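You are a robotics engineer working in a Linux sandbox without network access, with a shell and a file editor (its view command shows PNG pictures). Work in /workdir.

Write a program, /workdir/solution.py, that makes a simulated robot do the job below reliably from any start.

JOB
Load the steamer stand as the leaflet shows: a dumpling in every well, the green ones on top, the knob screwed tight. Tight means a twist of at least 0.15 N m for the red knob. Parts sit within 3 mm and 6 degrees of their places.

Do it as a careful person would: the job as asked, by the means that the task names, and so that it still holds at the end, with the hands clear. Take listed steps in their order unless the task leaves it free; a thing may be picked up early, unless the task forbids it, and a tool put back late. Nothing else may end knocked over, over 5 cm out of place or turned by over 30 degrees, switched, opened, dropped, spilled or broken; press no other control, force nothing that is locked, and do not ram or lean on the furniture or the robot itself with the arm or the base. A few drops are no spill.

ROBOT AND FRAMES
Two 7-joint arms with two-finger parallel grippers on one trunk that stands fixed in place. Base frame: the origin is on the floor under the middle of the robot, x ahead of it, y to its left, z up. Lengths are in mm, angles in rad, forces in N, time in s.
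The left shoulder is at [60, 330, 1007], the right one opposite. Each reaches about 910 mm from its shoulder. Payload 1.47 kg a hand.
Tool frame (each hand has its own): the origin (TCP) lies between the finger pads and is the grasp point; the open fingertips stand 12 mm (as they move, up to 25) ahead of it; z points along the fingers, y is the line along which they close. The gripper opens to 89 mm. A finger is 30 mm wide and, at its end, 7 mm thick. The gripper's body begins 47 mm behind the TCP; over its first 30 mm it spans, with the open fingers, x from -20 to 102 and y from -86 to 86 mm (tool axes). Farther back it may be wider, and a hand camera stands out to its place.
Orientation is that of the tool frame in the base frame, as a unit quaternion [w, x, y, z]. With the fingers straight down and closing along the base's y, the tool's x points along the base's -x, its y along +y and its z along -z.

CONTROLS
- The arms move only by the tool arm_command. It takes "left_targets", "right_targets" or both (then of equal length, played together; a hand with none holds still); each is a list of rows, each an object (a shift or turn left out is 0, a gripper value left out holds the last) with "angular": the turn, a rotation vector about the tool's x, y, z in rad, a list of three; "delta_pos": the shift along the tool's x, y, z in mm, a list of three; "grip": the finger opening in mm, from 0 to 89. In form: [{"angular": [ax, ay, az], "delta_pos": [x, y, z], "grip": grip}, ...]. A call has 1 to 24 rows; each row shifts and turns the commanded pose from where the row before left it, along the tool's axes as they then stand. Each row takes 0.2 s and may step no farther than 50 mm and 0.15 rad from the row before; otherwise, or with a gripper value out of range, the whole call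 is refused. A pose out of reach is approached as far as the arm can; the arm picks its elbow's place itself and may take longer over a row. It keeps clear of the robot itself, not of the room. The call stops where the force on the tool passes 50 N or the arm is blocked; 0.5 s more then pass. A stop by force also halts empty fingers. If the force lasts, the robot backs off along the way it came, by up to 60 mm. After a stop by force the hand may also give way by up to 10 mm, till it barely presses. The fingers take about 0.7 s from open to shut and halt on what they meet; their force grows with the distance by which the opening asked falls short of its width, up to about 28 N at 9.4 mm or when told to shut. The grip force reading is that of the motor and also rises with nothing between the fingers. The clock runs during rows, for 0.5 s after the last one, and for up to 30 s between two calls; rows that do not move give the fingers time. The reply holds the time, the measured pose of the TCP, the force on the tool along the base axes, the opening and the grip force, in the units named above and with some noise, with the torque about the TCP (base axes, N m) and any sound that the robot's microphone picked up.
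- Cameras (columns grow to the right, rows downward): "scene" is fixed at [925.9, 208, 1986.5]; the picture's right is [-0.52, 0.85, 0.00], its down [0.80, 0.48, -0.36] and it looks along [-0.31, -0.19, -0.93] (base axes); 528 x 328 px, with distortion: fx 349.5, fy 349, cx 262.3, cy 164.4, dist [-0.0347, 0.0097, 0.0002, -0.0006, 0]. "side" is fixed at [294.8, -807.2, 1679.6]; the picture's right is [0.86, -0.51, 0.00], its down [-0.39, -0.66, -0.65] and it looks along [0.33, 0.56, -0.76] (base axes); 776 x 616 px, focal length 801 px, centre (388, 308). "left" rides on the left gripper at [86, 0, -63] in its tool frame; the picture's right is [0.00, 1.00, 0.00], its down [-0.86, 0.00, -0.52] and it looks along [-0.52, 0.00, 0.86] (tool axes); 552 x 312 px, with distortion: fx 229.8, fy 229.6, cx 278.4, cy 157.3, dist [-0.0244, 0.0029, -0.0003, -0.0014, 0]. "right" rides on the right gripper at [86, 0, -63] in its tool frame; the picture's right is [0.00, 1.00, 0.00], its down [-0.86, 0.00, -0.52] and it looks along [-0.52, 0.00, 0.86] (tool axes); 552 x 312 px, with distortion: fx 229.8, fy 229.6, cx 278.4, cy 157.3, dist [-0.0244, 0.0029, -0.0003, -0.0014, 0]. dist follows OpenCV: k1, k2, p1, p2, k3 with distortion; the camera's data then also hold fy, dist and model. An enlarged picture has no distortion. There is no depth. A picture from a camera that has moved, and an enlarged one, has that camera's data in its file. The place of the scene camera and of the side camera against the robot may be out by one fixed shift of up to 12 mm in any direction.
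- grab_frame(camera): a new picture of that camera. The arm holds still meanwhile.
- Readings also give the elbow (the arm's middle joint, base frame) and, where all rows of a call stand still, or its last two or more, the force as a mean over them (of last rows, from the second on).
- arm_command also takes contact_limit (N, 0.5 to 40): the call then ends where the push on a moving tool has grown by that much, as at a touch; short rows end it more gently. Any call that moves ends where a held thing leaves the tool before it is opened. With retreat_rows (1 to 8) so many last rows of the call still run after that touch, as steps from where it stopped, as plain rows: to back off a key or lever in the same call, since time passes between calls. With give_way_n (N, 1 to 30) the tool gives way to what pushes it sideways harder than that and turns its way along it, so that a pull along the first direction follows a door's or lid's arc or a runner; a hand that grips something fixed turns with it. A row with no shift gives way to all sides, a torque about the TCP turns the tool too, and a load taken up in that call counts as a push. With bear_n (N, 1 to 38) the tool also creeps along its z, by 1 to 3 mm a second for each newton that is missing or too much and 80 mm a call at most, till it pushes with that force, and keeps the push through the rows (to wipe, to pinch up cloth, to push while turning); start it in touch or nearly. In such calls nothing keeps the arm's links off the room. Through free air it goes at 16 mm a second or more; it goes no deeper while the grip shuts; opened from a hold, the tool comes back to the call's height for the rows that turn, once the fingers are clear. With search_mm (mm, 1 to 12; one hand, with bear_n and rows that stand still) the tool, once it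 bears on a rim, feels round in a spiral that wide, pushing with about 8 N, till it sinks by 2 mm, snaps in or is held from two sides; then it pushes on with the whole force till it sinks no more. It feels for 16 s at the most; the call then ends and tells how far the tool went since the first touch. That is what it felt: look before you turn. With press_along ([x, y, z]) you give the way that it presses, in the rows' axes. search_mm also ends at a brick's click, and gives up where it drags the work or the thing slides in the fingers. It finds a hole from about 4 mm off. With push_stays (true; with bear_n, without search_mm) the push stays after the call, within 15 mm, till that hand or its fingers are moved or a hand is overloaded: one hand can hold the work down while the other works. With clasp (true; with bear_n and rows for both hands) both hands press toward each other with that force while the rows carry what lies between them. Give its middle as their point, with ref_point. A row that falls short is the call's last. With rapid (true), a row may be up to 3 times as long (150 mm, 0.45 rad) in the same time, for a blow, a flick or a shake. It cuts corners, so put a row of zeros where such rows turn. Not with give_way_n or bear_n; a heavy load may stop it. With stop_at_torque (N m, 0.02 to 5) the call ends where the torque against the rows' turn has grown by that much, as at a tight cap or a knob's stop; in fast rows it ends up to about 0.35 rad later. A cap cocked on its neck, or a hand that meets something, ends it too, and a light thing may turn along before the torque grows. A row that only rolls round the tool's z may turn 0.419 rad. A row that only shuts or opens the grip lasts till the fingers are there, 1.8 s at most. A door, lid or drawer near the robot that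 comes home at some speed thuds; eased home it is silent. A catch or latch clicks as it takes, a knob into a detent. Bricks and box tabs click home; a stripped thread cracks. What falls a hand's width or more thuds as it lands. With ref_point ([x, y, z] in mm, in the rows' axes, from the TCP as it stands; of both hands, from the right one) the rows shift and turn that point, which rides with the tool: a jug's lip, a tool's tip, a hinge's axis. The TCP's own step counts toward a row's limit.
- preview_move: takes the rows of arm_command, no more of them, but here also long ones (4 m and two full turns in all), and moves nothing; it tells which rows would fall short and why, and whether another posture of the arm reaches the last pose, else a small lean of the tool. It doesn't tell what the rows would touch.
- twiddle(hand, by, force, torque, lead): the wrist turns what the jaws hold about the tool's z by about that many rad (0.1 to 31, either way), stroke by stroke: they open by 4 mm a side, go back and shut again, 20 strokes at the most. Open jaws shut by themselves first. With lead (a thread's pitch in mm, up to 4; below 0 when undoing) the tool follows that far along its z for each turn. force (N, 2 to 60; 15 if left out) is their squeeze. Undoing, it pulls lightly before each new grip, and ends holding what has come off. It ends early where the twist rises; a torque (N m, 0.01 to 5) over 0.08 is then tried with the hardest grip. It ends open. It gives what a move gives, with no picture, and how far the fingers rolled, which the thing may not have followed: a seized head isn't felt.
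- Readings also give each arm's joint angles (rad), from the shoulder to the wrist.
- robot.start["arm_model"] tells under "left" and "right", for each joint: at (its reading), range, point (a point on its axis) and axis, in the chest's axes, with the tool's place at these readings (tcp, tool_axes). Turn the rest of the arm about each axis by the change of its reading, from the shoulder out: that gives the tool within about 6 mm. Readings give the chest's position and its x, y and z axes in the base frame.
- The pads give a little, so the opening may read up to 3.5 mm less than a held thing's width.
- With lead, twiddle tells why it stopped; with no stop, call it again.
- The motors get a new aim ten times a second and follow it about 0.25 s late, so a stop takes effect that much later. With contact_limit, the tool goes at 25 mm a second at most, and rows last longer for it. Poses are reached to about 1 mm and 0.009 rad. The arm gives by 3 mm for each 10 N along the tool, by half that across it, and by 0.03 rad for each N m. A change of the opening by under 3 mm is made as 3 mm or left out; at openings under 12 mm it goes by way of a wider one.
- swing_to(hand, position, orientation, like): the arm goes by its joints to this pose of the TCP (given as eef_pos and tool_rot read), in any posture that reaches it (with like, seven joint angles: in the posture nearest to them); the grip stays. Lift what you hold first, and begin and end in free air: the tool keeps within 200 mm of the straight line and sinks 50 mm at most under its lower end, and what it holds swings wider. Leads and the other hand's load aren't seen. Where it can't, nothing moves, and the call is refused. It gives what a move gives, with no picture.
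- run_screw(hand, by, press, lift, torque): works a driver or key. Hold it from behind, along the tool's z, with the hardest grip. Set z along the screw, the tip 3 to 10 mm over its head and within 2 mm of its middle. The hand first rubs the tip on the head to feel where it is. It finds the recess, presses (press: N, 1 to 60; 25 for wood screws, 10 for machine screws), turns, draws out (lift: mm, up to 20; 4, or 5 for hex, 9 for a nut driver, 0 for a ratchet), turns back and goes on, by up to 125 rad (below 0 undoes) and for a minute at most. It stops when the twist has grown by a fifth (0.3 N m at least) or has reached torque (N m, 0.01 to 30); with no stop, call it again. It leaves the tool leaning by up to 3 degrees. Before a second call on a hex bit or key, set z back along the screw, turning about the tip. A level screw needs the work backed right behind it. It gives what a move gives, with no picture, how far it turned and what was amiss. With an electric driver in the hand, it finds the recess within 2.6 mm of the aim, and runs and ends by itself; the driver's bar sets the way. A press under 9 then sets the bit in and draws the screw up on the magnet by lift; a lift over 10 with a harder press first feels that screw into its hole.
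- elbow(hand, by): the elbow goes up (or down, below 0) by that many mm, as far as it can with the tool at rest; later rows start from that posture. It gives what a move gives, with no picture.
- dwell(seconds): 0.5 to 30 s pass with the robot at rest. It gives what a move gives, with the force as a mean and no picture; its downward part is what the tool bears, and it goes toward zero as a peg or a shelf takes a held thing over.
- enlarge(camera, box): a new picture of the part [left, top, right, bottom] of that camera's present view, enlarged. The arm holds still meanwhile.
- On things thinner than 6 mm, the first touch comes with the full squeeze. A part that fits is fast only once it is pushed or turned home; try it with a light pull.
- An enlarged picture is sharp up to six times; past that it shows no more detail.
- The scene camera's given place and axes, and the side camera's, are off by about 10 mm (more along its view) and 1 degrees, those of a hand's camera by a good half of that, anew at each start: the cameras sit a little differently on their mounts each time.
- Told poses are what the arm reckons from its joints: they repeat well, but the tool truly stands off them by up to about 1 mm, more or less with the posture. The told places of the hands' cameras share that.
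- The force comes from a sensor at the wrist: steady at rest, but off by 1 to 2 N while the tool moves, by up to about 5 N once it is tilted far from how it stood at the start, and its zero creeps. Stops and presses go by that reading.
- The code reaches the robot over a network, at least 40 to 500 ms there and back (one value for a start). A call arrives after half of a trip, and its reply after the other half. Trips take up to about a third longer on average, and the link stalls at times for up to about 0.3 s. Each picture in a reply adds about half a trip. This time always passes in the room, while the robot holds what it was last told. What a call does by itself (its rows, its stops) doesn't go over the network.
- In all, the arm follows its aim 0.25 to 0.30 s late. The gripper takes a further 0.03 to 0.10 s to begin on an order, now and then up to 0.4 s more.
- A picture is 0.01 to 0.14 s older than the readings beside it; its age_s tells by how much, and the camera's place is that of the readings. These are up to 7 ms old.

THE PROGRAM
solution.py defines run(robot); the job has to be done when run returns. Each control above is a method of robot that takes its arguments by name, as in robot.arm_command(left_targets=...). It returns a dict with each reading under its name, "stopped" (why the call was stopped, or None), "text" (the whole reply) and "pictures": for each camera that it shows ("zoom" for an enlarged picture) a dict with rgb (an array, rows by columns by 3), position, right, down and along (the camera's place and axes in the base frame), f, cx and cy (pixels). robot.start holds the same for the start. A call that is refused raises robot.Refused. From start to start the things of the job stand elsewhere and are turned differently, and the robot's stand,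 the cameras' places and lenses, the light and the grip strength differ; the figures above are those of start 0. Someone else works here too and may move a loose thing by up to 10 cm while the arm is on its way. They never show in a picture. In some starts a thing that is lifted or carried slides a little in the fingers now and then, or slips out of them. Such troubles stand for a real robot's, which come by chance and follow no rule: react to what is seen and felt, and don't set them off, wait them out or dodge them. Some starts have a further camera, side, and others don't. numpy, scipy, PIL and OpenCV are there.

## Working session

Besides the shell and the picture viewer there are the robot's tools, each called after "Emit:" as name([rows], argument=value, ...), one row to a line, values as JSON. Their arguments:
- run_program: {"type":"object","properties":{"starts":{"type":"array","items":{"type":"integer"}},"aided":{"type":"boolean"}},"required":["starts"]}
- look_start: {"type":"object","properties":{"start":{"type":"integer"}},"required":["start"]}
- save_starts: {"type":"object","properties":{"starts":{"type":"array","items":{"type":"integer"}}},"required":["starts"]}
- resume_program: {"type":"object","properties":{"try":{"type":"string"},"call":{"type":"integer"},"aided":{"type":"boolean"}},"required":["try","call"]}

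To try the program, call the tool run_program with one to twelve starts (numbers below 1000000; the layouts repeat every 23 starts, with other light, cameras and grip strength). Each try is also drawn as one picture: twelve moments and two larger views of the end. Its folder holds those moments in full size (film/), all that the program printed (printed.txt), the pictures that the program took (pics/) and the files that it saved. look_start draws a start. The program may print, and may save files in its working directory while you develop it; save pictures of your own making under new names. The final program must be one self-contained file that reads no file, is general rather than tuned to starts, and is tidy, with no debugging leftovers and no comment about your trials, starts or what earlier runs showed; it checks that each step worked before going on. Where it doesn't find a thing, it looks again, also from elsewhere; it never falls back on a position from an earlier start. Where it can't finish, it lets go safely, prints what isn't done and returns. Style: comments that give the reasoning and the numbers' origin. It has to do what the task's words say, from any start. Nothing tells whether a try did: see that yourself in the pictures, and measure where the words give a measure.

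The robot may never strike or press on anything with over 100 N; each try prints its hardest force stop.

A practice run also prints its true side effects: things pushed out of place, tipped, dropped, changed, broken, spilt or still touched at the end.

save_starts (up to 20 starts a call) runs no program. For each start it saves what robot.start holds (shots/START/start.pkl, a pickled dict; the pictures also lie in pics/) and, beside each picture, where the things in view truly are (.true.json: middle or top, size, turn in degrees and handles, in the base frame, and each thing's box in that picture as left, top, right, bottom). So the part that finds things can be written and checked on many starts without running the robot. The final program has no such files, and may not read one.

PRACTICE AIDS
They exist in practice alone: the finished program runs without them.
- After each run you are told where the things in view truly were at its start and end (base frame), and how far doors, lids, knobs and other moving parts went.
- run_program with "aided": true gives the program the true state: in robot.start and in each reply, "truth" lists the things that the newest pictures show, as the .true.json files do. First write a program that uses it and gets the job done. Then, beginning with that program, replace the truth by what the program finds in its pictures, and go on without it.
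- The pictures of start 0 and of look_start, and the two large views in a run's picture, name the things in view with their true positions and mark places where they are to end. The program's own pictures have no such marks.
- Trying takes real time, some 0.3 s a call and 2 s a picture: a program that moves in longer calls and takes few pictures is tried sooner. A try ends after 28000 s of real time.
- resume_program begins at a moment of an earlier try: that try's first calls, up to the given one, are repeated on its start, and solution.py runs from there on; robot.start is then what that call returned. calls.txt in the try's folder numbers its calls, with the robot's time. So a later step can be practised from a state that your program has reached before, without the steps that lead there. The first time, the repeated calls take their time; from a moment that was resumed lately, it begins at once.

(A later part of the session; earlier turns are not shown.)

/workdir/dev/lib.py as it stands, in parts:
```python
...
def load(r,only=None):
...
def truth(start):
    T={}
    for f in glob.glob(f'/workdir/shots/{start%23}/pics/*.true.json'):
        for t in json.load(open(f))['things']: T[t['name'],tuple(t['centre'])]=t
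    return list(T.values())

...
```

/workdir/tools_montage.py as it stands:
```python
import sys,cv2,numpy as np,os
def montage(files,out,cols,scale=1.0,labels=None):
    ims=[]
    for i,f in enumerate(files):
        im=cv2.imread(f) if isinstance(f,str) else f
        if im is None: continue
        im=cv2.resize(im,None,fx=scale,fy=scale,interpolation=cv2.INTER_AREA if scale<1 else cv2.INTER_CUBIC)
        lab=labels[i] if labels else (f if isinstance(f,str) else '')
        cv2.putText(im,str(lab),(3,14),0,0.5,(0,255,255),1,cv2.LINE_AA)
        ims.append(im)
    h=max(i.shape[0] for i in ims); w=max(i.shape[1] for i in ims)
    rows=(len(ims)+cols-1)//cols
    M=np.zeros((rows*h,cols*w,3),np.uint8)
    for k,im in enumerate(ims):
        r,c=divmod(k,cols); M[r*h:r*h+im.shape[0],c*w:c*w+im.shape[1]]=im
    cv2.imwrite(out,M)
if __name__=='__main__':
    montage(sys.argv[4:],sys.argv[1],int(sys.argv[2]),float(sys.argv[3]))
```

View /workdir/start0/pics/000_side.png

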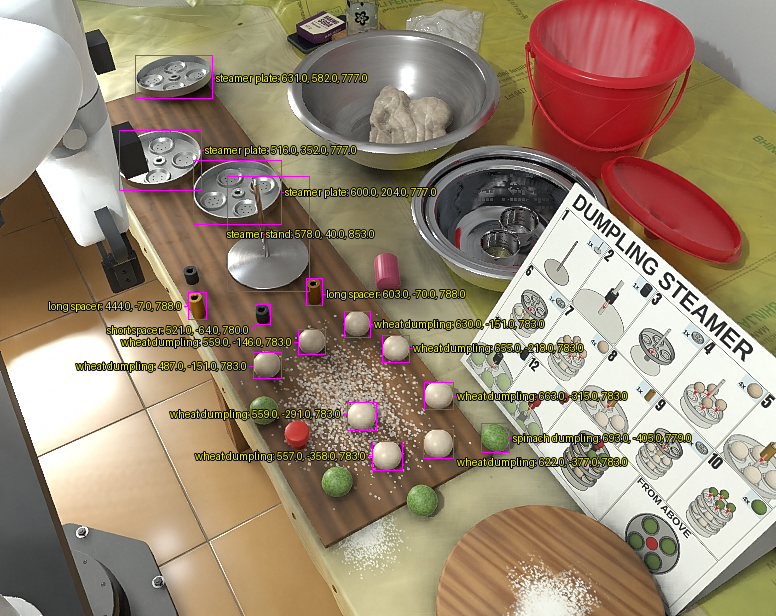

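View /workdir/tmp/lay1.png

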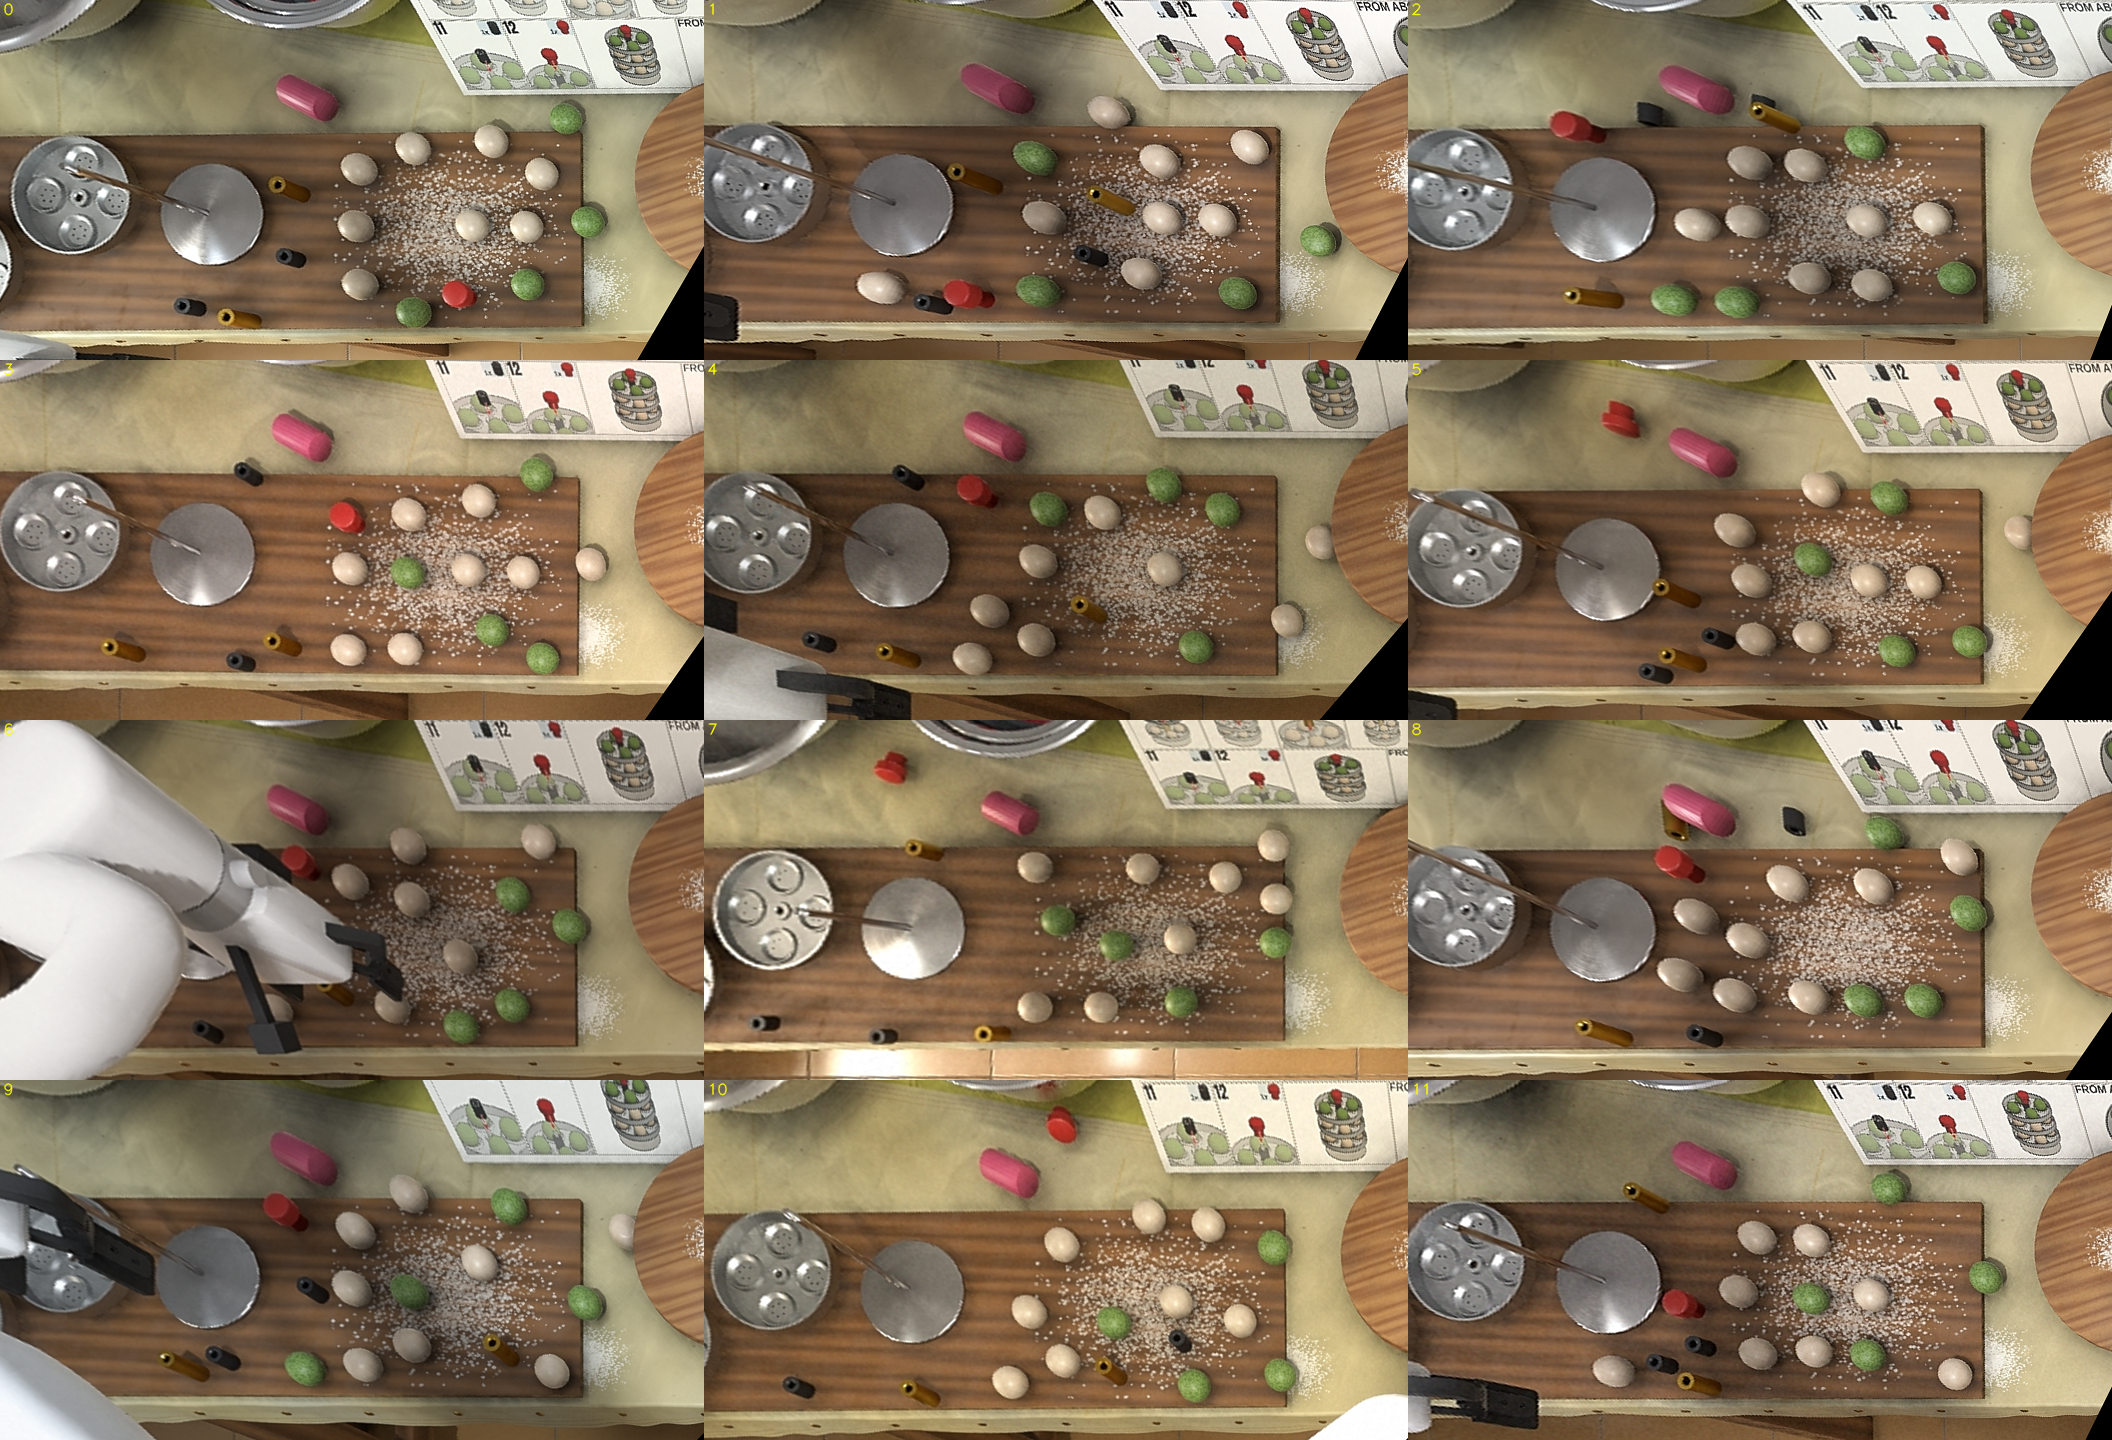

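```bash
cd /workdir && python3 - <<'E'
import sys; sys.path.insert(0,'dev')
from lib import *
import collections
for s in range(23):
    T=truth(s)
    print(s,[(t['name'][:7],t['tilt'],t['centre'][2]) for t in T if t['tilt']>3], sorted(set(round(t['centre'][2]) for t in T if 'stand' in t['name'])))
print(truth(0)[0])
E
cat runs/012*/calls.txt | head -20; ls runs/012*; python3 -c "
import json;print(json.load(open('/workdir/shots/0/pics/000_side.true.json')).keys())"
```

```text
0 [('steamer', 7, 777.0), ('spinach', 29, 779.0)] [853]
1 [('wheat d', 31, 779.0), ('spinach', 159, 774.0)] [853]
2 [('short s', 90, 769.0)] [853]
3 [('wheat d', 71, 779.0)] [853]
4 [('steamer', 7, 777.0), ('wheat d', 159, 774.0), ('wheat d', 71, 779.0)] [853]
5 [('wheat d', 159, 774.0)] [853]
6 [] [853]
7 [] [853]
8 [('long sp', 90, 769.0)] [853]
9 [('wheat d', 161, 774.0)] [853]
10 [] [853]
11 [] [853]
12 [('wheat d', 70, 779.0), ('wheat d', 27, 778.0)] [853]
13 [('wheat d', 71, 779.0)] [853]
14 [('wheat d', 31, 779.0)] [853]
15 [('wheat d', 36, 779.0)] [853]
16 [('wheat d', 26, 778.0), ('wheat d', 29, 778.0)] [853]
17 [] [853]
18 [('wheat d', 159, 774.0), ('wheat d', 30, 778.0), ('spinach', 28, 778.0)] [853]
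19 [('wheat d', 29, 778.0), ('wheat d', 26, 778.0)] [853]
20 [] [853]
21 [('steamer', 7, 777.0), ('wheat d', 34, 779.0), ('wheat d', 159, 774.0)] [853]
22 [('steamer', 7, 777.0)] [853]
{'name': 'steamer stand', 'centre': [578.0, 40.0, 853.0], 'size': [128.0, 128.0, 169.0], 'yaw': -90.0, 'tilt': 0, 'foot_top_z': [769.0, 938.0], 'box': [233, 157, 298, 259]}
1 2.2 s arm_command
2 4.0 s arm_command
3 5.6 s arm_command
4 6.7 s arm_command
5 7.8 s dwell
6 9.0 s arm_command
7 10.7 s arm_command
8 12.0 s arm_command
9 12.8 s arm_command
10 14.0 s dwell
11 14.0 s enlarge
12 16.2 s arm_command
13 17.3 s dwell
14 23.6 s arm_command
15 24.7 s dwell
16 24.8 s enlarge
17 25.8 s arm_command
18 26.8 s arm_command
19 28.3 s arm_command
20 30.3 s arm_command
calls.txt
film
film.png
log.pkl
pics
printed.txt
solution.py
dict_keys(['time_s', 'things'])
```

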